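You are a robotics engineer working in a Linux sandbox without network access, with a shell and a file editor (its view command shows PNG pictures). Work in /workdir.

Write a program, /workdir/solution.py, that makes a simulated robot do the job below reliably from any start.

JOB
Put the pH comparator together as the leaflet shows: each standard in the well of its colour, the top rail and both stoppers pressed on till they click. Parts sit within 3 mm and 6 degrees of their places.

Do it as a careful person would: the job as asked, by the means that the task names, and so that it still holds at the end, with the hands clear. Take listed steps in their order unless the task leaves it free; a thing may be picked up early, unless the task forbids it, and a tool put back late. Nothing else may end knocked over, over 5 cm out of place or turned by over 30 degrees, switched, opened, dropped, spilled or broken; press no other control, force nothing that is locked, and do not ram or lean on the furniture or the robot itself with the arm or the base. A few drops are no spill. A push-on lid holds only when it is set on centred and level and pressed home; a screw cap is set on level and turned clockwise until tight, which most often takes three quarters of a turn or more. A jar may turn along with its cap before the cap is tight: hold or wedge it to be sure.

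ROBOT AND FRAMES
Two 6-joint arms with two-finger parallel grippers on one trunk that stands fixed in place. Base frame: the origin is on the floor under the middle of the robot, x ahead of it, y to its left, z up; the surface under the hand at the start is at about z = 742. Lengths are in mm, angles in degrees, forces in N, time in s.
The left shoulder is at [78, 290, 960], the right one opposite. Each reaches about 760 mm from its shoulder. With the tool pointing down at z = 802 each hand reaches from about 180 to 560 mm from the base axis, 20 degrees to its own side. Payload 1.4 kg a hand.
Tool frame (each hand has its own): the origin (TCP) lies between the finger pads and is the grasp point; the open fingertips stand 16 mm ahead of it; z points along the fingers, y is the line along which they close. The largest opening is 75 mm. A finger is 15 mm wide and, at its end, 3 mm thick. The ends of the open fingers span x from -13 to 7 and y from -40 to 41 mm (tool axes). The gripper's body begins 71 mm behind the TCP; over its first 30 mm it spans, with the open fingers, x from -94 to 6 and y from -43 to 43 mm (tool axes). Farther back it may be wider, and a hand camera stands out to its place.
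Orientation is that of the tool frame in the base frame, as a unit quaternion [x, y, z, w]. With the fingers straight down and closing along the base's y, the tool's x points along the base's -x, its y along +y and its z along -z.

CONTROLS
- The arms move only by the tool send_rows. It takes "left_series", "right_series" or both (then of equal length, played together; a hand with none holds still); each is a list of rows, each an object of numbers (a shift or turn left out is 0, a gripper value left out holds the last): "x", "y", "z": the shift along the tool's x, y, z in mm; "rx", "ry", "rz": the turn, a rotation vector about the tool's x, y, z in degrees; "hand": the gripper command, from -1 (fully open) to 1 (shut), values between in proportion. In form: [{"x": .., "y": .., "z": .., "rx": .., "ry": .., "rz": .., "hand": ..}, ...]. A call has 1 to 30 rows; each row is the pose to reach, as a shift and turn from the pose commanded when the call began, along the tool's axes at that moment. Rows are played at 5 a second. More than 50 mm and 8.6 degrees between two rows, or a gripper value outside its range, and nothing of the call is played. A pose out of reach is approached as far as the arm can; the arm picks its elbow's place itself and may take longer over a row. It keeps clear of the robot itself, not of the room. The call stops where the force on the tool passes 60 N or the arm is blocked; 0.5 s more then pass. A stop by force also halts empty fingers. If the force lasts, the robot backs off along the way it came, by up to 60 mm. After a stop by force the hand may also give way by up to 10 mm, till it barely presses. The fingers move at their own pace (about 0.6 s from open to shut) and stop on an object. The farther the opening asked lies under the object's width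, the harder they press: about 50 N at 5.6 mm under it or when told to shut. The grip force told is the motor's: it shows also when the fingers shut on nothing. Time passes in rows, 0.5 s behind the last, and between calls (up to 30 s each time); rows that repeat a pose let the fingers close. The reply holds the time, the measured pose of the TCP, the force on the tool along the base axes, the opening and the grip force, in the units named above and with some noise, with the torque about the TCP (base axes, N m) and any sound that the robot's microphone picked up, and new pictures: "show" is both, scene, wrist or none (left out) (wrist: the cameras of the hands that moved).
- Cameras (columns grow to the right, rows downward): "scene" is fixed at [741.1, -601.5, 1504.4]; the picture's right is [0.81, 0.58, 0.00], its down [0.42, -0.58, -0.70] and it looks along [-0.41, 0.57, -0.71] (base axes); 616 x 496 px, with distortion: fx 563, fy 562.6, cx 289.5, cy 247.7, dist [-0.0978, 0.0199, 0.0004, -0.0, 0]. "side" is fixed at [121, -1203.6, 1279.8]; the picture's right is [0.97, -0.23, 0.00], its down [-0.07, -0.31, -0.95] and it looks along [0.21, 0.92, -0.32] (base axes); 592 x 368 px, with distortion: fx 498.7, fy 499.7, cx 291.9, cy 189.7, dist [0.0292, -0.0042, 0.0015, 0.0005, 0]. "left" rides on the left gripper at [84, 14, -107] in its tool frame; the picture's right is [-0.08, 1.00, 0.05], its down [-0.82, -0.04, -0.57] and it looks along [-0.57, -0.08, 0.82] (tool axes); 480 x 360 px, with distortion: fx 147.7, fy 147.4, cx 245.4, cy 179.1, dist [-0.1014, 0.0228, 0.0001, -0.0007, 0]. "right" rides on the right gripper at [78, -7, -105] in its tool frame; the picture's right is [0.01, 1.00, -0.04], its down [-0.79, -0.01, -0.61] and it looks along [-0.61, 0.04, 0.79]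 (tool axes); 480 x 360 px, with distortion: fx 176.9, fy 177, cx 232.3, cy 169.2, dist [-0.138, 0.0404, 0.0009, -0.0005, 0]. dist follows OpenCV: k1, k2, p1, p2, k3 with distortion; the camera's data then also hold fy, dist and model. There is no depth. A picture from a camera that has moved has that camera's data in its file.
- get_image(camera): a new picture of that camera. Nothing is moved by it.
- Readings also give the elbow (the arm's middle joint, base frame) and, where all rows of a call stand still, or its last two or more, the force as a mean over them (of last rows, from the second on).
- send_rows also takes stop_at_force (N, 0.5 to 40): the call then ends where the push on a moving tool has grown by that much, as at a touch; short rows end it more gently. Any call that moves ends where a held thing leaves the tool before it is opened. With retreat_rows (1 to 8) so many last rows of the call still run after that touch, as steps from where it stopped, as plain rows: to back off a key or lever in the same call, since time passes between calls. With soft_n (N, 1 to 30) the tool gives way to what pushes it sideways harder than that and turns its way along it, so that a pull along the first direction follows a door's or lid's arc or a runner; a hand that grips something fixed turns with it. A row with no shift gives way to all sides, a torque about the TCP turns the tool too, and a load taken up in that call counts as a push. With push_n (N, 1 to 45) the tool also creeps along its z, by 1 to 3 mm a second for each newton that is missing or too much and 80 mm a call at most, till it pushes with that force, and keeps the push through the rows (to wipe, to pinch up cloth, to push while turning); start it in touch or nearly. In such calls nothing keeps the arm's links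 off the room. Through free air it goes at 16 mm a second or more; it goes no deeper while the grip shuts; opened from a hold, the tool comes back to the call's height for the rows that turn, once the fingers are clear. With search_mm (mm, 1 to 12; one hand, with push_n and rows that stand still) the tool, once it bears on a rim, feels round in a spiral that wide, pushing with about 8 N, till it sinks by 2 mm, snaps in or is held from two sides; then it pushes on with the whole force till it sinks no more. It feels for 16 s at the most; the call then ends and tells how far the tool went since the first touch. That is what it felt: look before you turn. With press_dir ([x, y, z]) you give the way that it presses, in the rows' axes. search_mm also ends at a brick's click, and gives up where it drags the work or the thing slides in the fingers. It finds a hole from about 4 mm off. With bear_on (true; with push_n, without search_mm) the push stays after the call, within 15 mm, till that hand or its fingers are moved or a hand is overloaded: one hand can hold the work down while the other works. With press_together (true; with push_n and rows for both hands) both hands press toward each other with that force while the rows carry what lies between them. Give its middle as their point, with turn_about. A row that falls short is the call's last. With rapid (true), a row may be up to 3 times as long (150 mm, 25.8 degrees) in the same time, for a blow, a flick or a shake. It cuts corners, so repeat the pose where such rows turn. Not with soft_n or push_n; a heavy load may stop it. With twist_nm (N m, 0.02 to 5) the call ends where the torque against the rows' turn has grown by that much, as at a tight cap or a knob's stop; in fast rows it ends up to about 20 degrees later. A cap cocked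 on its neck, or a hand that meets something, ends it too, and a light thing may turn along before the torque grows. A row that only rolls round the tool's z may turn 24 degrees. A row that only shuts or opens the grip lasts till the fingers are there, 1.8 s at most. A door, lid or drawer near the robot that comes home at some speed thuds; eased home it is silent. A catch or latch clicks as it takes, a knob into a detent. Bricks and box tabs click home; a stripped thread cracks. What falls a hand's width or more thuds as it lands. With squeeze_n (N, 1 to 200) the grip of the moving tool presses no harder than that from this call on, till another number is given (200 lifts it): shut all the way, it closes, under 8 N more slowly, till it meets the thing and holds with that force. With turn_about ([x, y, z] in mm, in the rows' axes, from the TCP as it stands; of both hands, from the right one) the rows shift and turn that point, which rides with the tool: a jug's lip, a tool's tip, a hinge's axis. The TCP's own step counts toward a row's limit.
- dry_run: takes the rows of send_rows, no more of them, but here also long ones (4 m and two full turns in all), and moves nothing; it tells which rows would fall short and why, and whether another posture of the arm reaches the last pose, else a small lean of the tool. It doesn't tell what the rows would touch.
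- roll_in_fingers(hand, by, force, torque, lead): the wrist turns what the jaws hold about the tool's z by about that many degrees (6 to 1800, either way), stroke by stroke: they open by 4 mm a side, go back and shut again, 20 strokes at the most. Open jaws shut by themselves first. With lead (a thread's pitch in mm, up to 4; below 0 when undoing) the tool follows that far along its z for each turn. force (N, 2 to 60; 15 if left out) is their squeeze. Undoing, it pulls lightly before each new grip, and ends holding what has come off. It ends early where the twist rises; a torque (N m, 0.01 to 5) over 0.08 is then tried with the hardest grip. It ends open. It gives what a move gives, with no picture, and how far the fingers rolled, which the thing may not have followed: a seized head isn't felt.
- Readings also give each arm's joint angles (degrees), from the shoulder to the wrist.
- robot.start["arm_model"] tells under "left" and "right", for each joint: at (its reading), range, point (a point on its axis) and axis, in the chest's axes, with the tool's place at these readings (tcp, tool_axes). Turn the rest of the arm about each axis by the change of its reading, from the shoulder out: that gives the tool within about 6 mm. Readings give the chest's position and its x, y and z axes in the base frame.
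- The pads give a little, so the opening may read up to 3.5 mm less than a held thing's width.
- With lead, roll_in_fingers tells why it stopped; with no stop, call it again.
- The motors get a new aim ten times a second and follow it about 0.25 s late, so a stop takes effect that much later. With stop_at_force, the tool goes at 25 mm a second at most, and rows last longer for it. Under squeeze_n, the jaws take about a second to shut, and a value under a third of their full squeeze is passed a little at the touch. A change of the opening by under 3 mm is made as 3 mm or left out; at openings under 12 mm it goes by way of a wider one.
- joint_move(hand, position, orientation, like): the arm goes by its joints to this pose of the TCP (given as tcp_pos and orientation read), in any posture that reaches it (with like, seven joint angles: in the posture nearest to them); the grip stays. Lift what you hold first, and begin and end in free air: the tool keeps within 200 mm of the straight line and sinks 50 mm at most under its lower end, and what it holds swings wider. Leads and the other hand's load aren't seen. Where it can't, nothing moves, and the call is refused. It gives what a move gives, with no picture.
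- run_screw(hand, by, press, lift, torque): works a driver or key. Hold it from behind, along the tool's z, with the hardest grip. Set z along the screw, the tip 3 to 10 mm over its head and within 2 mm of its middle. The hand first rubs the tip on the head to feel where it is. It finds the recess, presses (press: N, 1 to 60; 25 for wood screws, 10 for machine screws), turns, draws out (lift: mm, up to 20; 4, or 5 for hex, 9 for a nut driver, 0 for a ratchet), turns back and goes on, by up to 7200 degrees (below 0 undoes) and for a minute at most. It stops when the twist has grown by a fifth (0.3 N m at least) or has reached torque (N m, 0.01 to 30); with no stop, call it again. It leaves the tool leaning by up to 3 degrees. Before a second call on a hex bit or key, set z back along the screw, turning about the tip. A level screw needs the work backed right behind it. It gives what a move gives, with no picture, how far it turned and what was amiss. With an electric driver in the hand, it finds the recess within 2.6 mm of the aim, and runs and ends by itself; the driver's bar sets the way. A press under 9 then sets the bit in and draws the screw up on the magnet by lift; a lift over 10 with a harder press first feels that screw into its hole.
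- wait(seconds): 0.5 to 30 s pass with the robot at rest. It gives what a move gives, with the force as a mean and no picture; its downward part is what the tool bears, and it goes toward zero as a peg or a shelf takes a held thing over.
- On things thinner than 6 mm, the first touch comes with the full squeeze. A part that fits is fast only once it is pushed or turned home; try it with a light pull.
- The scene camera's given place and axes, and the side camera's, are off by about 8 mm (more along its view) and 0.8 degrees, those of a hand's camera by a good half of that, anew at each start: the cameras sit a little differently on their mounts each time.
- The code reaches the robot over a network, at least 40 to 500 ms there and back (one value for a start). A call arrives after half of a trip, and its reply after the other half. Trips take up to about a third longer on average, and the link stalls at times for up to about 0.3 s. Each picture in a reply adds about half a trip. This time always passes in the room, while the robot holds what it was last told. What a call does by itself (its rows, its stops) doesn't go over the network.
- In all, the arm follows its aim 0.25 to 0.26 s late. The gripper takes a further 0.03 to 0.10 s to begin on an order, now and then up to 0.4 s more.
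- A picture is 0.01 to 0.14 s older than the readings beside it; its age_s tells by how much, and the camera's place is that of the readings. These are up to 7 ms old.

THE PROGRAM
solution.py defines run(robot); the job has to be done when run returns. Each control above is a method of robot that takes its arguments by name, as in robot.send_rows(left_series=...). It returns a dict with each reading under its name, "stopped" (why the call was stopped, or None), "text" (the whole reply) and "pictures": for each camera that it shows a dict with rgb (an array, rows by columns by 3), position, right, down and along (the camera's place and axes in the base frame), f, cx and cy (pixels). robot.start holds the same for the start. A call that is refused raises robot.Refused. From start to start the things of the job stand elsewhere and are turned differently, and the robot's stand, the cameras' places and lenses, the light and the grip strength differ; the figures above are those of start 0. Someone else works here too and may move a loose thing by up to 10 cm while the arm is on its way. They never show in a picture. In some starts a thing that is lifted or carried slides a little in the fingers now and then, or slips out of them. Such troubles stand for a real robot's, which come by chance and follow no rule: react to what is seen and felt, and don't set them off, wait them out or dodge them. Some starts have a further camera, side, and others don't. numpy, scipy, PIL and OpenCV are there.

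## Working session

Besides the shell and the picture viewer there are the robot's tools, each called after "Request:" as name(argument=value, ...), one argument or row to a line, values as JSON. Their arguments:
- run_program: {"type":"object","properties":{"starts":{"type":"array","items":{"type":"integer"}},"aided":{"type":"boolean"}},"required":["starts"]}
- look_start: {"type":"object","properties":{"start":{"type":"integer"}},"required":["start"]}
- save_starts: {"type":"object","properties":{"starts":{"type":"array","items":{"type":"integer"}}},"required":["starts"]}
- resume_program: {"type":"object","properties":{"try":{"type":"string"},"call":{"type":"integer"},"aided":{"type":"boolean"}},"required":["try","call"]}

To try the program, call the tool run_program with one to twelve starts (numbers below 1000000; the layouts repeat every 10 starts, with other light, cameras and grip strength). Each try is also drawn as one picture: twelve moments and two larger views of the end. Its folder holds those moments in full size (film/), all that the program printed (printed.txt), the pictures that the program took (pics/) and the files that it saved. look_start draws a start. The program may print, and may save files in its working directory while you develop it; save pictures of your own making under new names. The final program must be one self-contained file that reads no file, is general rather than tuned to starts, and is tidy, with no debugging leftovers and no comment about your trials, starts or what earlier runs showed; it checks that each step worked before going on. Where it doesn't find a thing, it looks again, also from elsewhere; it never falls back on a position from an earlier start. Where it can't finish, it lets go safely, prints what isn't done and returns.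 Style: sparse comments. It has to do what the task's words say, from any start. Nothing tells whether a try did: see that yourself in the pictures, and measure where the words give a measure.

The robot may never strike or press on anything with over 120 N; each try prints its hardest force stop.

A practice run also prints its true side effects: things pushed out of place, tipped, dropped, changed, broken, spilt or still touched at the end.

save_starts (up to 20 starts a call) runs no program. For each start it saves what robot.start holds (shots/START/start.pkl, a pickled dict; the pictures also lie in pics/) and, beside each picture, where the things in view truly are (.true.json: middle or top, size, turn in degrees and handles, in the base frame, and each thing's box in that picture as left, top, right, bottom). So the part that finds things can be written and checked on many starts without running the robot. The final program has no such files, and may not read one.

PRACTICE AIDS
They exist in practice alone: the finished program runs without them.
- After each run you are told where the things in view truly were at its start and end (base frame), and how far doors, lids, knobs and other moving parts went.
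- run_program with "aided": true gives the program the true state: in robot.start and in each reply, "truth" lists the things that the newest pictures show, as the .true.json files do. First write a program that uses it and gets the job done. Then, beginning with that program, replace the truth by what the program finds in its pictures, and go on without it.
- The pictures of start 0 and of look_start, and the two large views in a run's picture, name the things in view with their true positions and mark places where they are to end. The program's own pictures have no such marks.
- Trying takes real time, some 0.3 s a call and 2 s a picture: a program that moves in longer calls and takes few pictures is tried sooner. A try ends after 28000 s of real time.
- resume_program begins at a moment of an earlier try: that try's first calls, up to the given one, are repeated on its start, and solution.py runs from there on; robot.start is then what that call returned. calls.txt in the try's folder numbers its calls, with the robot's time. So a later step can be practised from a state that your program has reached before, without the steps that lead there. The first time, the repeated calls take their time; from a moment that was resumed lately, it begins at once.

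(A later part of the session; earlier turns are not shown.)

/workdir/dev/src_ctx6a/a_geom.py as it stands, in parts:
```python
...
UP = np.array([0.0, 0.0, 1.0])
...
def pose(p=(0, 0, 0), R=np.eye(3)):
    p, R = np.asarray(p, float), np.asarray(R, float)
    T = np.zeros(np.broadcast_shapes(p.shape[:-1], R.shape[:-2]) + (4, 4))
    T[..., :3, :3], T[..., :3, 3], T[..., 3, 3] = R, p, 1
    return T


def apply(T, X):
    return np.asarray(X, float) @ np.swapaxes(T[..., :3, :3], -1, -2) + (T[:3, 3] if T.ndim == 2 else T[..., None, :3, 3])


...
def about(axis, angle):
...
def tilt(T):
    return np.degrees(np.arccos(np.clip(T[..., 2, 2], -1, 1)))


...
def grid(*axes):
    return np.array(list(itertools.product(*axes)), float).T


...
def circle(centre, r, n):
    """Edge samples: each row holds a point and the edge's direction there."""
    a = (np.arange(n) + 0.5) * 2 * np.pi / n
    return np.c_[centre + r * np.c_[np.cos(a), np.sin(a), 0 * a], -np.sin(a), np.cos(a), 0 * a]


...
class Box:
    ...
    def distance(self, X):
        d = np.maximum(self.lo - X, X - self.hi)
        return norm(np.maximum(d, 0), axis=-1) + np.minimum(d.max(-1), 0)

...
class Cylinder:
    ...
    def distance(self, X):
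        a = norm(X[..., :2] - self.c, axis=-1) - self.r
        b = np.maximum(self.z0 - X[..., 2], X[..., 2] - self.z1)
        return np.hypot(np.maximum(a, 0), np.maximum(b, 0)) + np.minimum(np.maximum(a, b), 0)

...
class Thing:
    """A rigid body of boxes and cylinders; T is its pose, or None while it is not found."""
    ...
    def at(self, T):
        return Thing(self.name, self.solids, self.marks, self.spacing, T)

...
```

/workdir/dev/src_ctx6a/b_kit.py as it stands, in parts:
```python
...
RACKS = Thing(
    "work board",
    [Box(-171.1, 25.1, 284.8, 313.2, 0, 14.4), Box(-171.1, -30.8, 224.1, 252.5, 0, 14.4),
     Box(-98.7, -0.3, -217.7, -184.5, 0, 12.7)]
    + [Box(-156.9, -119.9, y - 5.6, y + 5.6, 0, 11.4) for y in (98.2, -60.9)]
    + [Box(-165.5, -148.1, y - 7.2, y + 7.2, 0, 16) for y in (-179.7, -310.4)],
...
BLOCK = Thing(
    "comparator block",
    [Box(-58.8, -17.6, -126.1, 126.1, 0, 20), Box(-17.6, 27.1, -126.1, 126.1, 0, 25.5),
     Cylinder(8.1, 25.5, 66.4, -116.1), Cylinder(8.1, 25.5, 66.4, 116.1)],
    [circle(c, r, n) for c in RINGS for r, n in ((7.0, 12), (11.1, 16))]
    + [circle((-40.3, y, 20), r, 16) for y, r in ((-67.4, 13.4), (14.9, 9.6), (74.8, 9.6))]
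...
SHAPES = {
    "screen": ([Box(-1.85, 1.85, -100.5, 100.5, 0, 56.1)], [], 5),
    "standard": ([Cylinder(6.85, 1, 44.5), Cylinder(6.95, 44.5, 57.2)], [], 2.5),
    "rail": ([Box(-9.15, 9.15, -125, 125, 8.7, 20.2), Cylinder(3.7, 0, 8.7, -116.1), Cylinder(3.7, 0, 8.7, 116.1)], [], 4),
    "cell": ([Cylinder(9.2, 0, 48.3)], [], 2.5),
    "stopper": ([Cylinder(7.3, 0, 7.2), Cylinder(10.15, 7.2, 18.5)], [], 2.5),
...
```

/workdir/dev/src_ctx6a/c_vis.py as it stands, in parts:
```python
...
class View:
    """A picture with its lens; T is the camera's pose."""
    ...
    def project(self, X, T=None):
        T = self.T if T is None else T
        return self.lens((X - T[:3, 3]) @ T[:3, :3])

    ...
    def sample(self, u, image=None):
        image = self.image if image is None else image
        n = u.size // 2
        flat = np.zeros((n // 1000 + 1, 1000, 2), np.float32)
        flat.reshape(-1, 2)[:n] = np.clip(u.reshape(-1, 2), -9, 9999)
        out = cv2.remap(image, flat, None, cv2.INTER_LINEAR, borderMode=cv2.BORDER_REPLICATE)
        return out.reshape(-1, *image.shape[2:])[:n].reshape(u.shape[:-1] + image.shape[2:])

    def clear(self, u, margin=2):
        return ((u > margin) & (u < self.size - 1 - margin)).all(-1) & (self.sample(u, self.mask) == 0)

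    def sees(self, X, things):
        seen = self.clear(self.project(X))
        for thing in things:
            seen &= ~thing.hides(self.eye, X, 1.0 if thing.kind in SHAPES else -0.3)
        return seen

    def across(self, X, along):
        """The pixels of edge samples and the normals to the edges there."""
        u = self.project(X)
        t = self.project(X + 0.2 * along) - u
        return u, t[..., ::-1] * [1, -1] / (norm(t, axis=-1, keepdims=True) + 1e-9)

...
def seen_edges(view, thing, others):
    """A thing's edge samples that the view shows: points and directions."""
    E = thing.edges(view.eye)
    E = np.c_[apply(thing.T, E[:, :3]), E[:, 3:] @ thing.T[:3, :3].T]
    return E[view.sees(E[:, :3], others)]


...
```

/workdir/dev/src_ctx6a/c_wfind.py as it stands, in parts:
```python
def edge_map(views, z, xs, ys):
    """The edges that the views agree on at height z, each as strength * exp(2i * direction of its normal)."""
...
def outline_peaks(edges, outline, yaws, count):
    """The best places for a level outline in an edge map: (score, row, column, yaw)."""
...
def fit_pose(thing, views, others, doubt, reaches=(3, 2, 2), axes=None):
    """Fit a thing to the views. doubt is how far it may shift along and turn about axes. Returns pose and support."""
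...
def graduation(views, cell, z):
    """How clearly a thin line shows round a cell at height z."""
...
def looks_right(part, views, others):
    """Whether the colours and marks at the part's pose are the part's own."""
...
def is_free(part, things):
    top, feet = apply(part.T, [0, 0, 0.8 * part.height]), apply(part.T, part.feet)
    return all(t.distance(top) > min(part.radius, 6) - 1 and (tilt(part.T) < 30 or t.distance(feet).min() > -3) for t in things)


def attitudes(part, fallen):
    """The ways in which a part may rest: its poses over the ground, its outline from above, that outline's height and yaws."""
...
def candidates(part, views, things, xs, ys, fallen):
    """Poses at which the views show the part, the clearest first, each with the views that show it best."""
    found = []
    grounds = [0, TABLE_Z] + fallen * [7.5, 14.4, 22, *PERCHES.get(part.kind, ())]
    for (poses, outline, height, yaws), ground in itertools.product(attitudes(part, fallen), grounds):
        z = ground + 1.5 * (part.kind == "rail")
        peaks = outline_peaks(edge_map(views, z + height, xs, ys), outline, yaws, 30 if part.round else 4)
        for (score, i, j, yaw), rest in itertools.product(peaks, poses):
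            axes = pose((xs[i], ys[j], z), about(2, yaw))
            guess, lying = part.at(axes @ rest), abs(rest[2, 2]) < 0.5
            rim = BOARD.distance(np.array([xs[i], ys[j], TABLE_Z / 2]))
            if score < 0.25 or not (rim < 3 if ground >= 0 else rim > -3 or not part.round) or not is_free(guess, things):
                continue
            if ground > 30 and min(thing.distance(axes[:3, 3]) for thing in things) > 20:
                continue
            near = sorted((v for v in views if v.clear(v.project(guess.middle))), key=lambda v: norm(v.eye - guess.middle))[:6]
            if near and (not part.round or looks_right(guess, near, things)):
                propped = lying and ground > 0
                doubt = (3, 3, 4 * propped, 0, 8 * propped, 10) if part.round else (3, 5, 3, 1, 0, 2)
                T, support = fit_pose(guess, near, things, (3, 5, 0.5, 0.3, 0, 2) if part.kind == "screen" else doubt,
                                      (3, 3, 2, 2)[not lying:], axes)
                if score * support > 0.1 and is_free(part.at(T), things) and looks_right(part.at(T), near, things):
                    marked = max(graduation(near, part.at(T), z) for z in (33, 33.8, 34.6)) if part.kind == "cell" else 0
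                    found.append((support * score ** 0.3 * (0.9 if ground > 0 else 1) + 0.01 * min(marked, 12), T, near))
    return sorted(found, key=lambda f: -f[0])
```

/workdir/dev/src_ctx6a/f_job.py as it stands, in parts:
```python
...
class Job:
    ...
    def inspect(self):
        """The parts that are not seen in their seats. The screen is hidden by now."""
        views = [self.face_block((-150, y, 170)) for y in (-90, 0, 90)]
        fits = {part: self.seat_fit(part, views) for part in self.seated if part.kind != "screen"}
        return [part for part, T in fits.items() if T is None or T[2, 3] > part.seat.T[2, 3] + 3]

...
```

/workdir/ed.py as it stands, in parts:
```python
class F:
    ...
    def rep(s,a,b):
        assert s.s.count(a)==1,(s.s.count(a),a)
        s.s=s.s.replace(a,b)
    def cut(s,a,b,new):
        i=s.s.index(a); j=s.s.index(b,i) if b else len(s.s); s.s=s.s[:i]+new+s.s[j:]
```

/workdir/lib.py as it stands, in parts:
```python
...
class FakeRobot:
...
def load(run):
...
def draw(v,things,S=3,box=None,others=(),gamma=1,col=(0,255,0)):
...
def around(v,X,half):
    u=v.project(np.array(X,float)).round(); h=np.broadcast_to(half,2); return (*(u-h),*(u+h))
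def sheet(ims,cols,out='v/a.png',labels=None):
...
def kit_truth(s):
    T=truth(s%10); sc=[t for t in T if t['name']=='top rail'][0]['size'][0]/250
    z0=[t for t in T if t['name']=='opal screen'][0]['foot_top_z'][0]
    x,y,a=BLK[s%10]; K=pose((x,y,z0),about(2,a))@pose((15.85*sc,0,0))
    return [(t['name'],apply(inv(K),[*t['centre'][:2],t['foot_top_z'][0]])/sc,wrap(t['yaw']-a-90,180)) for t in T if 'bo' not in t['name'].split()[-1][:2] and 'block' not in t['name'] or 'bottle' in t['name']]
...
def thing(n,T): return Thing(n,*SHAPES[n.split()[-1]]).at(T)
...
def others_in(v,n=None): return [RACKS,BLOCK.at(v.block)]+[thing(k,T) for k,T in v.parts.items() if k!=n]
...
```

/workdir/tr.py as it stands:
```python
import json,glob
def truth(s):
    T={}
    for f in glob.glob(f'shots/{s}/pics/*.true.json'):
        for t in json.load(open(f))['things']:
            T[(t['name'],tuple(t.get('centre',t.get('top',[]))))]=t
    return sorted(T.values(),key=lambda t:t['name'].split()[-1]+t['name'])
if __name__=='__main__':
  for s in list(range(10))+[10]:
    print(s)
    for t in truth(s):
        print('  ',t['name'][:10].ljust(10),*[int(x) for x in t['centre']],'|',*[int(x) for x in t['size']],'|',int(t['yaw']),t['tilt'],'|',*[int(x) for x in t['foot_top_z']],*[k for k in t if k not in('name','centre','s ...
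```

```bash
cd /workdir && export OMP_NUM_THREADS=1 OPENBLAS_NUM_THREADS=1; cat rc.py | head -40; cat > t.py <<'E'
from lib import *
L,V,arms=load('runs/027_start27')
print([(n,p.round()) for n,p,y in kit_truth(7) if 'cell' in n or 'bottle' in n])
S=[v for v in V if not v.parts]; print(len(S))
first=V[len(S)]; print({k:T[:3,3].round() for k,T in first.parts.items() if 'stand' not in k})
P=[p for n,p,y in kit_truth(7) if n=='comparator cell']
ims=[];lab=[]
for p in (min(P,key=lambda p:p[1]),first.parts['outer cell'][:3,3]):
    th=thing('cell',pose(p))
    near=sorted((v for v in S if v.clear(v.project(th.middle))),key=lambda v:norm(v.eye-th.middle))[:6]
    for v in near: ims.append(draw(v,[],5,around(v,th.middle,21))); lab.append(f'{v.i} {v.support:.2f} {norm(v.eye-th.middle):.0f}')
sheet(ims,6,labels=lab)
oth=[t for t in others_in(first) if t.kind!='cell']
for sc,T,near in candidates(thing('cell',None),S,oth,np.arange(-290,148),np.arange(-560,480),False): print(round(sc,2),T[:3,3].round())
E
python3 t.py
```

```text
from lib import *
import time
for s in map(int,sys.argv[1:]):
    V,arms=survey(s); L=pickle.load(open(SURVEYS[s]+'/log.pkl','rb'))
    job=fake_job(L,arms); t0=time.process_time()
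    job.recognise(V,(-290,-560),(170,480),True)
    tr=kit_truth(s); out=[]
    for p in job.parts:
        if p.T is None: out.append(p.name+' MISSING'); continue
        d=min(norm(X[:2]-p.middle[:2]) for n,X,_ in tr if n.split()[-1]==p.kind and (p.kind!='standard' or n==p.name))
        if d>5 or tilt(p.T)>5: out.append(f'{p.name} {d:.0f} {tilt(p.T):.0f}')
        if p.T[2,3]>4: out.append(f'{p.name} z {p.T[2,3]:.1f}')
    print(s,len(V),round(time.process_time()-t0),out,flush=True)
[('indicator bottle', array([ -19., -338.,    0.])), ('comparator cell', array([-120., -383.,   -8.])), ('comparator cell', array([ -99., -170.,    0.])), ('cell stopper', array([-207.,  -87.,   -8.])), ('cell stopper', array([-193., -337.,    0.]))]
37
{'opal screen': array([-157., -244.,    0.]), 'top rail': array([-137.,   84.,    3.]), 'middle cell': array([ -98., -171.,    0.]), 'middle stopper': array([-208.,  -87.,   -8.]), 'outer stopper': array([-191., -337.,    0.]), 'indicator bottle': array([ -18., -337.,    0.])}Traceback (most recent call last):
  File "/workdir/t.py", line 8, in <module>
    for p in (min(P,key=lambda p:p[1]),first.parts['outer cell'][:3,3]):
                                       ~~~~~~~~~~~^^^^^^^^^^^^^^
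KeyError: 'outer cell'
```

View /workdir/v/a.png

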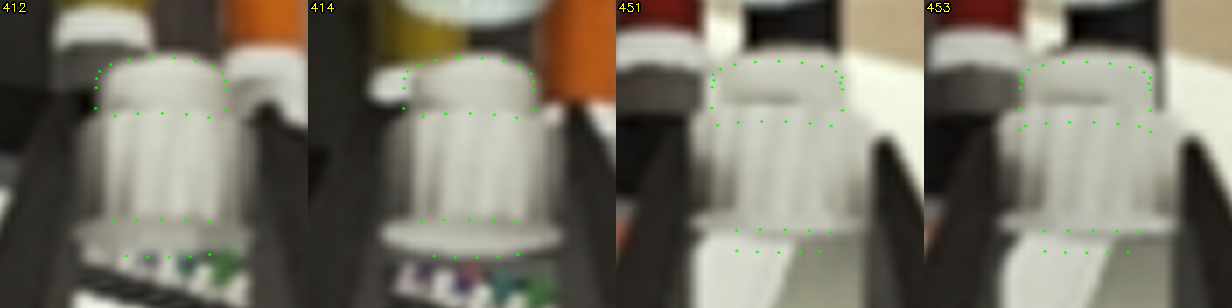

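```bash
cd /workdir && export OMP_NUM_THREADS=1 OPENBLAS_NUM_THREADS=1; cat > t.py <<'E'
from lib import *
L,V,arms=load('runs/027_start27')
S=[v for v in V if not v.parts]
first=V[len(S)]
ims=[];lab=[]
th=thing('cell',pose((-120,-383,-7.7)))
near=sorted((v for v in S if v.clear(v.project(th.middle))),key=lambda v:norm(v.eye-th.middle))[:6]
for v in near: ims.append(draw(v,[],5,around(v,th.middle,21))); lab.append(f'{v.i} {v.support:.2f} {norm(v.eye-th.middle):.0f}')
for v in near: ims.append(draw(v,[th],5,around(v,th.middle,21),gamma=4,col=(255,0,0))); lab.append('')
sheet(ims,6,labels=lab)
oth=[t for t in others_in(first) if t.kind!='cell']
xs,ys=np.arange(-290,148),np.arange(-560,480)
print([(round(s,2),xs[i],ys[j]) for s,i,j,_ in outline_peaks(edge_map(S,48.3-7.7,xs,ys),circle(0,9.2,64),[0],30) if abs(xs[i]+120)<20 and abs(ys[j]+383)<20])
print(fit_pose(th,near,oth,(3,3,0,0,0,10)),looks_right(th,near,oth))
for sc,T,near in candidates(thing('cell',None),S,oth,xs,ys,False): print(round(sc,2),T[:3,3].round())
E
python3 t.py
```

```text
[(np.float32(0.21), np.int64(-119), np.int64(-382))]
(array([[   1.  ,   -0.  ,    0.  , -119.94],
       [   0.  ,    1.  ,    0.  , -382.76],
       [  -0.  ,   -0.  ,    1.  ,   -7.7 ],
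       [   0.  ,    0.  ,    0.  ,    1.  ]]), np.float64(0.22853453854537456)) True
0.7 [ -98. -171.    0.]
```

View /workdir/v/a.png

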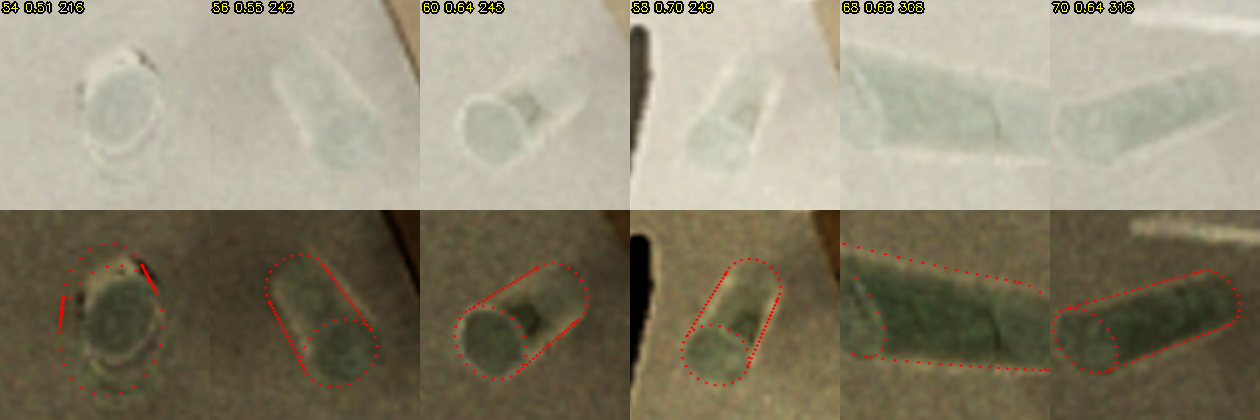

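```bash
cd /workdir && export OMP_NUM_THREADS=1 OPENBLAS_NUM_THREADS=1; ls runs | tr '\n' ' '; cat > mk.py <<'E'
from lib import *
import os
os.makedirs('v/sv',exist_ok=True)
for run in sorted(glob.glob('runs/*_start*')):
    n=run[5:]
    if int(n[:3])<14 or os.path.exists(f'v/sv/{n}.pkl') or not os.path.exists(run+'/log.pkl'): continue
    try: L,V,arms=load(run)
    except Exception as e: print(n,'fail',e); continue
    S=list(itertools.takewhile(lambda v:not getattr(v,'parts',1),V))
    if len(S)<30: continue
    out=[]
    for v in S:
        d=dict(v.__dict__); d['image']=v.image.astype(np.uint8); out.append(d)
    pickle.dump((out,{k:v for k,v in L['log'][0][2].items()}),open(f'v/sv/{n}.pkl','wb'))
E
python3 mk.py; ls v/sv | tr '\n' ' '
cat >> lib.py <<'E'
def sv(n):
    D,start=pickle.load(open(f'v/sv/{n}.pkl','rb')); S=[]
    for d in D:
        v=View.__new__(View); v.__dict__.update(d); v.image=v.image.astype(np.float32); S.append(v)
    return S,Job(FakeRobot(start))
def svs():
    out={}
    for f in sorted(glob.glob('v/sv/*.pkl')): out[int(f[:-4].split('start')[1])]=f[5:-4]
    return sorted(out.items())
E
cat > t.py <<'E'
from lib import *
def rgb(S,th,z):
    f=[]
    for v in sorted((v for v in S if v.clear(v.project(th.middle))),key=lambda v:norm(v.eye-th.middle))[:6]:
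        X=apply(th.T,grid((-3,0,3),(-3,0,3),z).T); f+=list(v.sample(v.project(X)))
    c=np.median(f,0); return f'{c.mean():3.0f},{100*(c[1]-c[0])/c.mean():3.0f},{100*(c[1]-c[2])/c.mean():3.0f}'
for s,n in svs():
    S,job=sv(n); out=[]
    for nm,p,y in kit_truth(s):
        k=nm.split()[-1]
        if k=='cell': out.append('C'+'bt'[int(p[2]<-3)]+rgb(S,thing(k,pose(p)),(15,25,35)))
        if k=='stopper': out.append('S'+rgb(S,thing(k,pose(p)),(18,)))
    out.sort()
    print(f'{s:2d}',*out,'| table',rgb(S,thing('cell',pose((-240,-200,-8))),(0,)),'rack',rgb(S,thing('cell',pose((-50,-201,0))),(12,)),'board',rgb(S,thing('cell',pose((60,-200,0))),(0,)))
E
python3 t.py
```

```text
002_start0 003_start1 004_start0 005_start0 006_start1 006_start5 007_start0 007_start1 007_start2 007_start3 007_start4 007_start5 007_start6 007_start7 007_start8 007_start9 008_start1 009_start0 009_start2 009_start3 009_start4 009_start5 009_start7 009_start9 010_start0 011_start0 012_start0 013_start0 014_start3 015_start2 015_start3 016_start3 017_start1 017_start2 017_start3 017_start4 018_start4 018_start5 019_start6 019_start7 019_start8 019_start9 020_start4 021_start4 022_start4 023_start3 023_start4 024_start16 024_start17 025_start4 026_start1 026_start5 026_start6 026_start8 026_start9 027_start20 027_start21 027_start22 027_start23 027_start24 027_start27 028_start21 029_start21 021_start4 fail 'right'
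015_start2.pkl 015_start3.pkl 017_start1.pkl 017_start2.pkl 017_start3.pkl 017_start4.pkl 018_start4.pkl 018_start5.pkl 019_start6.pkl 019_start7.pkl 019_start8.pkl 019_start9.pkl 020_start4.pkl 022_start4.pkl 024_start16.pkl 024_start17.pkl 026_start1.pkl 026_start5.pkl 026_start6.pkl 026_start8.pkl 026_start9.pkl 027_start20.pkl 027_start21.pkl 027_start22.pkl 027_start23.pkl 027_start24.pkl 027_start27.pkl  1 Cb140,  2,  8 Cb141,  3,  7 S197, -4, -1 S214, -6, -1 | table 167, -8,  3 rack 155, -2, -5 board 134,-24, 13
 2 Cb178,  2,  2 Cb181,  3,  5 S216,  1, -5 S233,  1, -4 | table 197, -1, -3 rack 188,  2, -8 board 169, -9, 15
 3 Cb151,  2,  3 Ct171,  3,  3 S193, -1, -1 S205, -1, -1 | table 201, -1,  3 rack 174,  1, -5 board 148,-16, 17
 4 Cb118,-22, 21 Cb150,-23, 22 S198, -7, 10 S225, -8,  7 | table 206, -8,  5 rack 184, -5,  1 board  83,-33, 14
 5 Cb211,  2,  9 Cb215,  4,  6 S236,  1,  3 S243,  2,  3 | table 210,  2,  3 rack 208,  4,  1 board 188,-10, 14
 6 Cb191, -7,  5 Cb194, -8,  4 S242, -8, -2 S246, -6, -2 | table 210,-11,  1 rack 210, -7, -5 board 189,-17, 21
 7 Cb152,  5, 12 Ct176,  6, 10 S192,  1,  7 S212,  3,  6 | table 203,  1,  8 rack 167,  5,  3 board 133,-16, 22
 8 Cb157,  1, 14 Cb183,  5,  9 S237,  1,  5 S241,  2,  5 | table 216, -1, 10 rack 190,  2,  2 board 165, -9, 26
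 9 Cb184,  2, 11 Cb187, -1, 11 S225, -1,  7 S228, -3,  4 | table 247, -1,  5 rack 197,  0,  4 board 177,-10, 21
16 Cb192, -8, 14 Cb194, -5, 10 S254, -0,  0 S254, -0,  0 | table 222, -6,  6 rack 230, -5, -0 board 199,-15, 23
17 Cb142,-12,  6 Ct164, -8,  7 S221,-13, -3 S244, -9, -5 | table 206,-14,  3 rack 205,-11, -8 board 152,-37, 22
20 Cb166, -4, 10 Cb170, -3,  6 S217, -5,  0 S223, -4, -1 | table 196, -5,  0 rack 214, -3, -3 board 165,-20, 25
21 Cb170,  6, 10 Cb175,  5, 11 S214,  2,  7 S216,  3,  6 | table 238,  2,  8 rack 197,  4,  3 board 159,-14, 22
22 Cb168,  3,  8 Cb170,  5, 12 S220,  0,  7 S228, -0,  7 | table 190, -0,  4 rack 205,  2,  4 board 183, -8, 18
23 Cb157,  5,  5 Ct180,  8,  4 S217, -1,  0 S221,  0, -3 | table 215, -1,  3 rack 186,  2, -7 board 152,-20, 21
24 Cb154,  5,  4 Cb157,  5,  6 S202,  3, -6 S213,  3, -7 | table 178,  3, -0 rack 187,  5, -6 board 159, -8, 16
27 Cb150, -1, 13 Ct176,  1, 11 S202, -2,  8 S211, -3,  8 | table 190, -5,  7 rack 182, -0,  5 board 162, -9, 19
```

```bash
cd /workdir && export OMP_NUM_THREADS=1 OPENBLAS_NUM_THREADS=1; rm v/sv/022_start4.pkl; cat > t.py <<'E'
from lib import *
rng=np.random.default_rng(0)
def bvals(v,th):
    E=seen_edges(v,th,[]); X,along=E[:,:3],E[:,3:]; reach=2
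    u, n = v.across(X, along); t = n[:, ::-1] * [-1, 1]
    k = np.arange(-reach - 1.5, reach + 1.51, 0.5); across = u[:, None] + k[:, None] * n[:, None]
    I = sum(v.sample(across + s * t[:, None]) for s in (-0.7, 0, 0.7)) / 3
    g = norm(I[:, 4:] + I[:, 3:-1] - I[:, 1:-3] - I[:, :-4], axis=2) / 5.2
    return g[:,1:-1].max(1)
def stat(S,th):
    near=sorted((v for v in S if v.clear(v.project(th.middle))),key=lambda v:norm(v.eye-th.middle))[:5]
    return np.percentile(np.concatenate([bvals(v,th) for v in near]),[25,50,80]).round(1)
def grain(v):
    g=cv2.GaussianBlur(v.image,(0,0),0.7); d=norm(g[:,2:]-g[:,:-2],axis=2)/2
    return np.percentile(d[(v.mask[:,1:-1]==0)&(g[:,1:-1].mean(2)>100)],40)
for s,n in svs():
    S,job=sv(n); out=[]
    for nm,p,y in kit_truth(s):
        k=nm.split()[-1]
        if k in('cell','stopper') and p[2]<-3: out.append(k[0]+str(stat(S,thing(k,pose(p)))))
    print(s,'grain',[round(float(np.median([grain(v) for v in S if v.side==sd])),2) for sd in('left','right')],'blank',stat(S,thing('cell',pose((-60,-480,-8)))),*out)
E
python3 t.py
```

```text
1 grain [0.71, 0.67] blank [0.6 0.8 2.4] s[ 9.9 15.6 24.2]
2 grain [0.69, 0.75] blank [0.6 0.8 1.1]
3 grain [0.87, 1.19] blank [1.3 1.6 2.2] c[ 8.4 13.6 19.4] s[ 6.9 16.4 41.9]
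4 grain [0.74, 0.81] blank [0.6 0.8 1.1] s[ 8.3 16.1 26.6] s[12.3 19.7 44.7]
5 grain [1.12, 1.21] blank [0.8 1.  1.5]
6 grain [1.2, 1.1] blank [1.1 1.5 2.7]
7 grain [0.73, 0.82] blank [0.8 1.  1.4] c[ 5.3  8.5 12.9] s[15.9 29.6 58.1]
8 grain [0.89, 1.32] blank [1.2 1.7 3. ]
9 grain [0.84, 0.74] blank [0.5 0.6 1.4]
16 grain [0.82, 0.76] blank [0.5 0.6 1.1]
17 grain [0.78, 0.96] blank [0.8 1.1 1.5] c[ 8.7 12.7 19.4] s[26.5 41.2 67.1]
20 grain [1.07, 1.23] blank [1.3 1.6 2.1]
21 grain [0.78, 0.71] blank [0.4 0.6 0.9] s[ 5.9 13.8 25.8]
22 grain [1.07, 1.22] blank [1.3 1.7 2.3]
23 grain [0.72, 1.05] blank [1.1 1.3 1.8] c[ 5.9 12.6 22.1] s[14.8 27.6 46.6]
24 grain [0.87, 0.79] blank [0.7 0.9 1.3] s[14.8 19.4 32.4] s[15.7 23.8 48.8]
27 grain [0.71, 1.26] blank [1.4 1.9 2.4] c[ 5.   7.1 10.3] s[11.8 17.1 40.4]
```

```bash
cd /workdir && export OMP_NUM_THREADS=1 OPENBLAS_NUM_THREADS=1; cat > t.py <<'E'
from lib import *
for s,n in svs():
    if s%10 not in(3,7,1): continue
    S,job=sv(n)
    for nm,p,y in kit_truth(s):
        if nm.endswith('cell'):
            out=[]
            xs,ys=np.arange(-40,40)+int(p[0]),np.arange(-40,40)+int(p[1])
            M=edge_map(S,p[2]+48.3,xs,ys)
            for r in (7,7.5,8,8.5,9.2):
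                th=Thing('cell',[Cylinder(r,0,48.3)],T=pose(p))
                near=sorted((v for v in S if v.clear(v.project(th.middle))),key=lambda v:norm(v.eye-th.middle))[:6]
                out.append(f'{outline_peaks(M,circle(0,r,64),[0],1)[0][0]:.2f}/{fit_pose(th,near,[RACKS],(3,3,0,0,0,10))[1]:.2f}')
            print(s,p.round(),*out)
E
python3 t.py
```

```text
1 [-183. -214.    0.] 0.37/0.29 0.39/0.34 0.47/0.33 0.47/0.31 0.51/0.42
1 [ -98. -279.    0.] 0.55/0.32 0.56/0.33 0.60/0.34 0.64/0.39 0.78/0.41
3 [-104. -333.    0.] 0.44/0.36 0.49/0.37 0.57/0.40 0.58/0.46 0.63/0.50
3 [-209. -344.   -7.] 0.29/0.29 0.29/0.28 0.42/0.33 0.45/0.36 0.51/0.35
7 [-120. -383.   -8.] 0.33/0.34 0.33/0.38 0.36/0.40 0.36/0.35 0.35/0.26
7 [ -99. -170.    0.] 0.42/0.25 0.45/0.29 0.57/0.34 0.62/0.39 0.71/0.65
17 [-120. -383.   -8.] 0.39/0.37 0.41/0.43 0.41/0.44 0.37/0.40 0.32/0.32
17 [ -99. -170.    0.] 0.45/0.29 0.48/0.32 0.59/0.44 0.65/0.48 0.76/0.69
21 [-183. -214.    0.] 0.42/0.26 0.41/0.35 0.56/0.36 0.63/0.36 0.66/0.40
21 [ -98. -279.    0.] 0.53/0.34 0.56/0.34 0.57/0.33 0.67/0.33 0.79/0.40
23 [-104. -333.    0.] 0.49/0.28 0.56/0.31 0.66/0.35 0.66/0.38 0.70/0.47
23 [-209. -344.   -7.] 0.35/0.26 0.36/0.27 0.52/0.25 0.55/0.26 0.54/0.28
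27 [-120. -383.   -8.] 0.27/0.28 0.26/0.35 0.26/0.35 0.26/0.29 0.21/0.24
27 [ -99. -170.    0.] 0.42/0.24 0.41/0.29 0.51/0.36 0.56/0.40 0.69/0.64
```

```bash
cd /workdir && export OMP_NUM_THREADS=1 OPENBLAS_NUM_THREADS=1; cat > ph.py <<'E'
from lib import *
import inspect
src=inspect.getsource(candidates).replace('score < 0.25','score < 0.13').replace('score * support > 0.1','score * support > 0.03').replace(', T, near))',', T, near, score, support, marked))')
exec(src)
def green(c): return (1.6*c[...,1]-c[...,0]-0.6*c[...,2])/(c.mean(-1)+10)
def mint(near,th,things):
    f=[];l=[]
    for v in near:
        X=apply(th.T,grid((-3,3),(-3,3),(12,20,28,36)).T); ok=v.sees(X,things); c=v.sample(v.project(X))[ok]
        im=v.image[::4,::4][v.mask[::4,::4]==0]
        f+=list(green(c)-np.median(green(im))); l+=list(c.mean(1))
    return np.r_[100*np.percentile(f or [0],[25,50]),np.percentile(l or [0],[15,85])].round()
for s,n in svs()[int(sys.argv[1])::2]:
    S,job=sv(n); tr=kit_truth(s)
    things=[RACKS,BLOCK]+[thing(nm,pose(p,about(2,y))) for nm,p,y in tr if not nm.endswith('cell')]
    part=thing('cell',None); k=0
    for sc,T,near,a,b,m in candidates(part,S,things,np.arange(-290,148),np.arange(-560,480),len(sys.argv)>2):
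        if not is_free(part.at(T),things): continue
        true=any(norm(p-T[:3,3])<5 for nm,p,y in tr if nm.endswith('cell')) and tilt(T)<10
        if true or k<2: print(s,'TRUE ' if true else '  fal',f'{sc:.2f} {a:.2f} {b:.2f} {m:.0f}',mint(near,part.at(T),things),T[:3,3].round(),round(tilt(T)))
        k+=not true
        things.append(part.at(T))
E
(python3 ph.py 0 > v/o0.txt & python3 ph.py 1 > v/o1.txt; wait); cat v/o0.txt v/o1.txt | tr -s ' ' | sed 's/\. / /g; s/\.\]/]/g' | sort -k2,2 -k3,3r | awk '$2=="fal" && n++<16 || $2=="TRUE" && $3<0.5'
```

```text
1 TRUE 0.49 0.78 0.45 8 [ 9 11 129 151] [ -97 -281 -0] 0
22 TRUE 0.49 0.55 0.45 14 [ 4 6 151 189] [-182 -68 -0] 0
6 TRUE 0.49 0.66 0.42 12 [ 5 6 175 212] [-131 -348 -0] 0
1 TRUE 0.48 0.51 0.45 11 [ 6 9 124 171] [-183 -215 -0] 0
22 TRUE 0.48 0.57 0.50 6 [ 2 4 153 183] [-125 -342 0] 0
4 TRUE 0.47 0.62 0.46 7 [ 4 5 157 179] [ -10 -244 0] 0
20 TRUE 0.45 0.65 0.43 7 [ 4 6 154 181] [ -49 -265 0] 0
16 TRUE 0.43 0.66 0.40 8 [ 0 3 179 232] [-132 -347 0] 0
2 TRUE 0.41 0.57 0.41 6 [ 3 5 163 200] [-125 -341 0] 0
3 TRUE 0.39 0.51 0.35 10 [ 4 6 154 179] [-207 -345 -8] 0
17 TRUE 0.37 0.32 0.35 14 [ 8 11 144 176] [-118 -382 -8] 0
16 TRUE 0.35 0.59 0.32 8 [ 1 2 180 209] [ 11 -262 0] 0
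23 TRUE 0.33 0.54 0.30 8 [ 5 9 150 212] [-207 -345 -8] 0
7 TRUE 0.32 0.36 0.29 11 [ 6 8 159 186] [-119 -381 -8] 0
27 TRUE 0.23 0.21 0.27 7 [ 3 5 166 183] [-119 -382 -8] 0
23 fal 0.30 0.34 0.25 16 [ -1 -0 88 253] [-107 -172 -0] 0
17 fal 0.27 0.28 0.22 20 [ 1 3 224 249] [-192 -333 -8] 0
22 fal 0.26 0.30 0.20 15 [ -2 -0 135 234] [ -68 -175 0] 0
27 fal 0.25 0.30 0.19 16 [ 0 1 196 232] [-192 -333 -8] 0
17 fal 0.24 0.22 0.19 23 [ 1 2 163 227] [-207 -81 -8] 0
3 fal 0.24 0.26 0.18 12 [ -3 -3 91 179] [-11 301 0] 0
7 fal 0.24 0.24 0.19 21 [ 1 2 200 220] [-192 -333 -8] 0
22 fal 0.23 0.25 0.17 19 [ -3 -1 66 177] [ -1 305 0] 0
24 fal 0.23 0.26 0.16 13 [ -4 -2 103 172] [ -10 -215 -0] 0
24 fal 0.23 0.28 0.17 17 [-11 -6 54 140] [-147 283 -0] 0
2 fal 0.22 0.31 0.20 8 [ 0 1 202 244] [ -62 -172 -0] 0
20 fal 0.22 0.32 0.14 13 [ -7 -6 68 209] [-239 -256 -8] 0
27 fal 0.22 0.22 0.17 11 [ -3 -0 115 157] [ -3 309 -0] 0
3 fal 0.22 0.23 0.19 10 [ -4 -1 67 228] [-163 -308 0] 0
5 fal 0.22 0.23 0.15 12 [ -4 -1 143 244] [ -31 -166 -0] 0
5 fal 0.22 0.38 0.15 11 [ -7 -2 54 192] [ -89 -192 0] 0
```

```bash
cd /workdir && export OMP_NUM_THREADS=1 OPENBLAS_NUM_THREADS=1; cat ed.py fl.py; cat > e.py <<'E'
from ed import F
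with F('c_wfind') as f:
    f.rep('''def looks_right(''','''def likeness(part, views, others):
    """Credit for a round part's body showing one even colour in all views and, for a cell, its green tint and its mark."""
    def green(rgb):
        return rgb @ (-1, 1.6, -0.6) / (rgb.mean(-1) + 10)

    X = apply(part.T, grid((-3, 3), (-3, 3), np.linspace(11, max(0.6 * part.height, 15), 4)).T)
    lights, tints = [], []
    for view in views:
        rgb = view.sample(view.project(X))[view.sees(X, others)]
        lights += list(rgb.mean(1))
        tints += list(green(rgb) - np.median(green(view.image[::8, ::8][view.mask[::8, ::8] == 0])))
    credit = -0.0015 * max(0, np.ptp(np.percentile(lights or [0, 255], (15, 85))) - 60)
    if part.kind == "cell":
        upper, lower = (max(graduation(views, part, z + dz) for dz in (-0.8, 0, 0.8)) for z in (33.8, part.height - 33.8))
        credit += 1.5 * np.clip(np.percentile(tints or [0], 25), -0.04, 0.05) + 0.005 * np.clip(upper - lower, -8, 8)
    return credit


def looks_right(''')
    f.cut('def is_free(','def attitudes(','''def is_free(part, things):
    """Whether the other things leave room for a part in its pose."""
    core = apply(part.T, np.outer(np.linspace(13 if part.round else 0.8 * part.height, 0.8 * part.height, 6), UP))
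    return all(t.distance(core if t.kind in SHAPES else core[-1]).min() > min(part.radius, 6) - 1
               and (tilt(part.T) < 30 or t.distance(apply(part.T, part.feet)).min() > -3) for t in things)


''')
    f.rep('''Poses at which the views show the part, the clearest first, each with the views that show it best."""''','''Poses at which the views may show the part, each after its merit and before the views that show it best."""''')
    f.rep('''            if score < 0.25 or not''','''            if score < (0.25 if ground >= 0 else 0.13) or not''')
    f.cut('''                if score * support > 0.1 and''','''    return sorted(found, key''','''                if support > 0.15 and is_free(part.at(T), things) and looks_right(part.at(T), near, things):
                    credit = likeness(part.at(T), near, things) if part.round else 0
                    found.append((support * score ** 0.3 * (0.9 if ground > 0 else 1) + credit, T, near))
''')
E
python3 e.py; tail -12 src/c_wfind.py
cat > ph.py <<'E'
from lib import *
for s,n in svs()[int(sys.argv[1])::2]:
  S,job=sv(n); tr=kit_truth(s)
  for kind in sys.argv[3:]:
    things=[RACKS,BLOCK]+[thing(nm,pose(p,about(2,y))) for nm,p,y in tr if not nm.endswith(kind)]
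    part=thing(kind,None); k=0
    for sc,T,near in candidates(part,S,things,np.arange(-290,148),np.arange(-560,480),int(sys.argv[2])):
        if not is_free(part.at(T),things): continue
        true=any(norm(p-T[:3,3])<7 for nm,p,y in tr if nm.endswith(kind)) and tilt(T)<10
        if true or k<1: print(kind,'TRUE ' if true else '  fal',f'{sc:.2f}',s,*T[:3,3].round().astype(int),round(tilt(T)),flush=True)
        k+=not true
        things.append(part.at(T))
E
cat > ph.sh <<'E'
export OMP_NUM_THREADS=1 OPENBLAS_NUM_THREADS=1
python3 ph.py 0 "$@" > v/o0.txt & python3 ph.py 1 "$@" > v/o1.txt; wait
shift
for k in "$@"; do echo $k $(cat v/o[01].txt | grep -c "$k TRUE"); cat v/o[01].txt | grep "$k TRUE" | sort -k3,3n | head -5 | cut -d' ' -f3- | tr '\n' '|'; echo; cat v/o[01].txt | grep "$k  *fal" | sort -k3,3nr | head -6| cut -d' ' -f3- | tr '\n' '|'; echo; done
E
time sh ph.sh 1 cell stopper
```

```text
class F:
    def __init__(s,p): s.p='/workdir/src/'+p+'.py'; s.s=open(s.p).read()
    def __enter__(s): return s
    def __exit__(s,e,*a):
        if e is None: open(s.p,'w').write(s.s)
    def rep(s,a,b):
        assert s.s.count(a)==1,(s.s.count(a),a)
        s.s=s.s.replace(a,b)
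    def cut(s,a,b,new):
        i=s.s.index(a); j=s.s.index(b,i) if b else len(s.s); s.s=s.s[:i]+new+s.s[j:]
from lib import *
import time
L,V,arms=load(sys.argv[1] if len(sys.argv)>1 else 'runs/020_start4')
job=fake_job(L,arms)
W=[v for v in V if v.i>=L['notes']]
print(len(W),[round(v.support,2) for v in W])
K,sc=kit_frame(L)
last={}
for v in W:
    for t in L['log'][v.i][2]['truth']:
        last[t['name'],tuple(np.round(np.array(t['centre'])/10))]=t
for (n,_),t in last.items(): print(n,(apply(inv(K),t['centre'])/sc).round(1),t['yaw'],t['tilt'])
job.block.T=W[-1].block
for p in job.parts:
    p.T=W[-1].parts.get(p.name); p.hue=HUES.get(p.name.split()[0])
    if p.kind in('rail','cell'): p.T=None
t0=time.process_time()
job.recognise(W,(-290,-560),(170,480),True)
print(time.process_time()-t0)
for p in job.parts: print(p.name,None if p.T is None else (p.middle.round(1),round(tilt(p.T)),round(heading(p.T[:3,2]))))
pickle.dump({p.name:p.T for p in job.parts},open('v/fl.pkl','wb'))
            near = sorted((v for v in views if v.clear(v.project(guess.middle))), key=lambda v: norm(v.eye - guess.middle))[:6]
            if near and (not part.round or looks_right(guess, near, things)):
                propped = lying and ground > 0
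                doubt = (3, 3, 4 * propped, 0, 8 * propped, 10) if part.round else (3, 5, 3, 1, 0, 2)
                T, support = fit_pose(guess, near, things, (3, 5, 0.5, 0.3, 0, 2) if part.kind == "screen" else doubt,
                                      (3, 3, 2, 2)[not lying:], axes)
                if support > 0.15 and is_free(part.at(T), things) and looks_right(part.at(T), near, things):
                    credit = likeness(part.at(T), near, things) if part.round else 0
                    found.append((support * score ** 0.3 * (0.9 if ground > 0 else 1) + credit, T, near))
    return sorted(found, key=lambda f: -f[0])


cell 34
 0.22 27 -119 -382 -8 0| 0.30 16 11 -262 0 0| 0.30 7 -119 -381 -8 0| 0.31 23 -207 -345 -8 0| 0.34 17 -118 -382 -8 0|
 fal 0.24 20 -203 172 1 90| fal 0.22 5 5 297 29 90| fal 0.21 8 -203 131 1 90| fal 0.19 2 -118 305 22 91| fal 0.19 27 -185 -244 9 90| fal 0.19 4 -132 370 2 90|
stopper 34
 0.27 21 -112 -384 -8 0| 0.34 1 -113 -386 -8 0| 0.37 3 -207 -124 -8 0| 0.41 7 -191 -337 0 0| 0.44 9 -194 -38 0 0|
 fal 0.23 9 -110 -241 25 93| fal 0.19 22 -57 -182 24 88| fal 0.19 5 -22 -179 24 90| fal 0.18 2 -61 -171 14 0| fal 0.17 17 -196 -328 24 89| fal 0.17 27 -191 -327 24 90|
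real	6m22.124s
user	11m48.621s
sys	0m8.152s
```

```bash
cd /workdir; grep -n "likeness\|support > 0.15" src/c_wfind.py; time sh ph.sh 0 cell stopper rail screen bottle standard
```

```text
86:def likeness(part, views, others):
168:                if support > 0.15 and is_free(part.at(T), things) and looks_right(part.at(T), near, things):
169:                    credit = likeness(part.at(T), near, things) if part.round else 0
cell 34
 0.22 27 -119 -382 -8 0| 0.30 16 11 -262 0 0| 0.30 7 -119 -381 -8 0| 0.31 23 -207 -345 -8 0| 0.34 17 -118 -382 -8 0|
 fal 0.11 1 -116 307 0 0| fal 0.11 3 -11 301 0 0| fal 0.09 17 -5 306 0 0| fal 0.08 9 -185 303 0 0| fal 0.07 24 -147 283 0 0| fal 0.06 2 -140 -353 -8 0|
stopper 34
 0.27 21 -112 -384 -8 0| 0.34 1 -113 -386 -8 0| 0.37 3 -207 -124 -8 0| 0.41 7 -191 -337 0 0| 0.44 9 -194 -38 0 0|
 fal 0.12 20 -258 -252 -8 0| fal 0.10 4 -105 369 -8 0| fal 0.03 8 -251 -353 -8 0|
rail 17
 0.39 21 -174 98 1 1| 0.41 7 -137 85 2 1| 0.42 1 -174 98 0 0| 0.43 9 -152 25 3 0| 0.44 5 -130 16 3 0|
 fal 0.39 20 -185 -223 1 1| fal 0.24 8 -120 17 3 1| fal 0.23 9 -68 1 0 0| fal 0.22 21 -254 354 -11 0| fal 0.22 24 -68 0 0 0| fal 0.21 23 -68 0 0 0|
screen 18
 0.34 21 -154 -243 -6 0| 0.47 1 -157 -245 0 0| 0.53 16 -162 -232 1 0| 0.53 3 -151 -261 0 0| 0.54 6 -161 -229 0 0|
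 fal 0.30 23 -148 -262 -6 1| fal 0.29 20 -182 -256 -7 0| fal 0.27 2 122 -142 -7 0| fal 0.27 22 123 -155 -9 0| fal 0.26 16 -83 354 1 1| fal 0.23 27 -44 356 0 0|
bottle 17
 0.28 4 36 -300 0 0| 0.31 21 -52 -385 -8 0| 0.33 1 -52 -387 -8 0| 0.36 23 -20 -414 -8 0| 0.36 7 -18 -337 0 0|
 fal 0.13 24 -153 260 0 0| fal 0.11 23 -63 305 0 0| fal 0.09 6 -13 64 0 0| fal 0.07 7 -121 303 0 0| fal 0.03 2 -15 89 0 0| fal 0.01 17 -8 -196 0 0|
standard 119
 0.38 16 -173 214 0 0| 0.38 4 -165 277 0 0| 0.39 9 -157 238 0 0| 0.40 7 -157 299 0 0| 0.41 16 -157 299 0 0|
 fal 0.15 22 -8 306 0 0| fal 0.10 4 -53 281 0 0| fal 0.08 27 -111 308 0 0| fal 0.05 7 -54 307 0 0|
real	3m23.288s
user	6m3.579s
sys	0m18.197s
```

```bash
cd /workdir && export OMP_NUM_THREADS=1 OPENBLAS_NUM_THREADS=1; cat > t.py <<'E'
from lib import *
for s,n in svs()[int(sys.argv[1])::2]:
  S,job=sv(n); tr=kit_truth(s)
  for kind in('rail','screen'):
    things=[RACKS,BLOCK]; part=thing(kind,None); k=0
    for sc,T,near in candidates(part,S,things,np.arange(-290,148),np.arange(-560,480),False):
        if not is_free(part.at(T),things): continue
        true=any(norm(p-T[:3,3])<7 for nm,p,y in tr if nm.endswith(kind)) and tilt(T)<10
        X=apply(T,grid((0,),np.linspace(-0.85,0.85,12)*part.length,(part.height-4,)).T)
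        c=np.concatenate([v.sample(v.project(X))[v.sees(X,[RACKS,BLOCK])] for v in near])
        if len(c) and (true or k<1): print(kind,'TRUE' if true else 'fal',f'{sc:.2f}',s,*T[:3,3].round().astype(int),'L',*np.percentile(c.mean(1),[15,50,85]).astype(int),'warm',int(100*np.median((c[:,0]-c[:,2])/(c.mean(1)+10))))
        k+=not true; things.append(part.at(T))
E
python3 t.py 0 > v/o0.txt & python3 t.py 1 > v/o1.txt; wait; cat v/o[01].txt | sort -k1,1 -k2,2 -k3,3nr | awk '$2=="TRUE" || $3>0.21' | cut -c1,6- | paste - - | column -t -s$'\t'
```

```text
bash: column: command not found
```

```bash
cd /workdir && cat v/o[01].txt | sort -k1,1 -k2,2 -k3,3nr | awk '$2=="TRUE" || $3>0.21 {print substr($1,1,1) substr($2,1,1),$3,"s"$4,$9,$10,$11,"w"$13}' | paste -d'|' - - - -
```

```text
rT 0.59 s20 57 86 119 w7|rT 0.58 s17 55 69 80 w12|rT 0.57 s8 48 74 99 w1|rT 0.54 s24 49 86 150 w11
rT 0.54 s27 53 70 96 w11|rT 0.50 s4 49 69 95 w-1|rT 0.47 s22 53 73 114 w-3|rT 0.46 s2 53 73 88 w-6
rT 0.45 s16 59 97 144 w13|rT 0.45 s3 41 55 82 w-13|rT 0.44 s23 38 50 89 w0|rT 0.44 s5 70 128 186 w5
rT 0.44 s6 75 104 122 w6|rT 0.43 s9 64 83 114 w5|rT 0.42 s1 43 66 107 w-8|rT 0.41 s7 45 61 79 w5
rT 0.39 s21 52 69 119 w-2|rf 0.29 s22 64 105 215 w3|rf 0.24 s8 78 106 130 w42|rf 0.23 s7 78 98 172 w39
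rf 0.23 s9 23 115 152 w35|rf 0.22 s21 91 115 136 w7|rf 0.22 s23 53 82 140 w40|rf 0.22 s24 96 128 146 w30
sT 0.80 s24 188 204 221 w-9|sT 0.75 s27 210 221 235 w8|sT 0.73 s8 174 226 246 w4|sT 0.71 s17 154 250 253 w0
sT 0.66 s20 187 224 249 w3|sT 0.65 s2 212 225 241 w-4|sT 0.64 s4 205 230 246 w9|sT 0.64 s5 239 244 253 w0
sT 0.64 s7 161 227 233 w2|sT 0.60 s21 224 244 252 w2|sT 0.60 s22 206 224 247 w5|sT 0.57 s9 227 237 246 w5
sT 0.56 s23 184 216 229 w-3|sT 0.54 s6 201 242 253 w3|sT 0.53 s16 252 254 254 w0|sT 0.53 s3 180 191 215 w-1
sT 0.47 s1 190 204 220 w4|sT 0.34 s21 183 223 251 w2|sf 0.30 s23 124 198 222 w-2|sf 0.29 s20 113 183 200 w8
sf 0.27 s2 159 194 205 w-3|sf 0.27 s22 182 216 227 w6|sf 0.26 s16 153 227 237 w19|sf 0.23 s27 110 177 186 w19
sf 0.22 s3 119 183 219 w0|sf 0.22 s5 62 151 183 w34||
```

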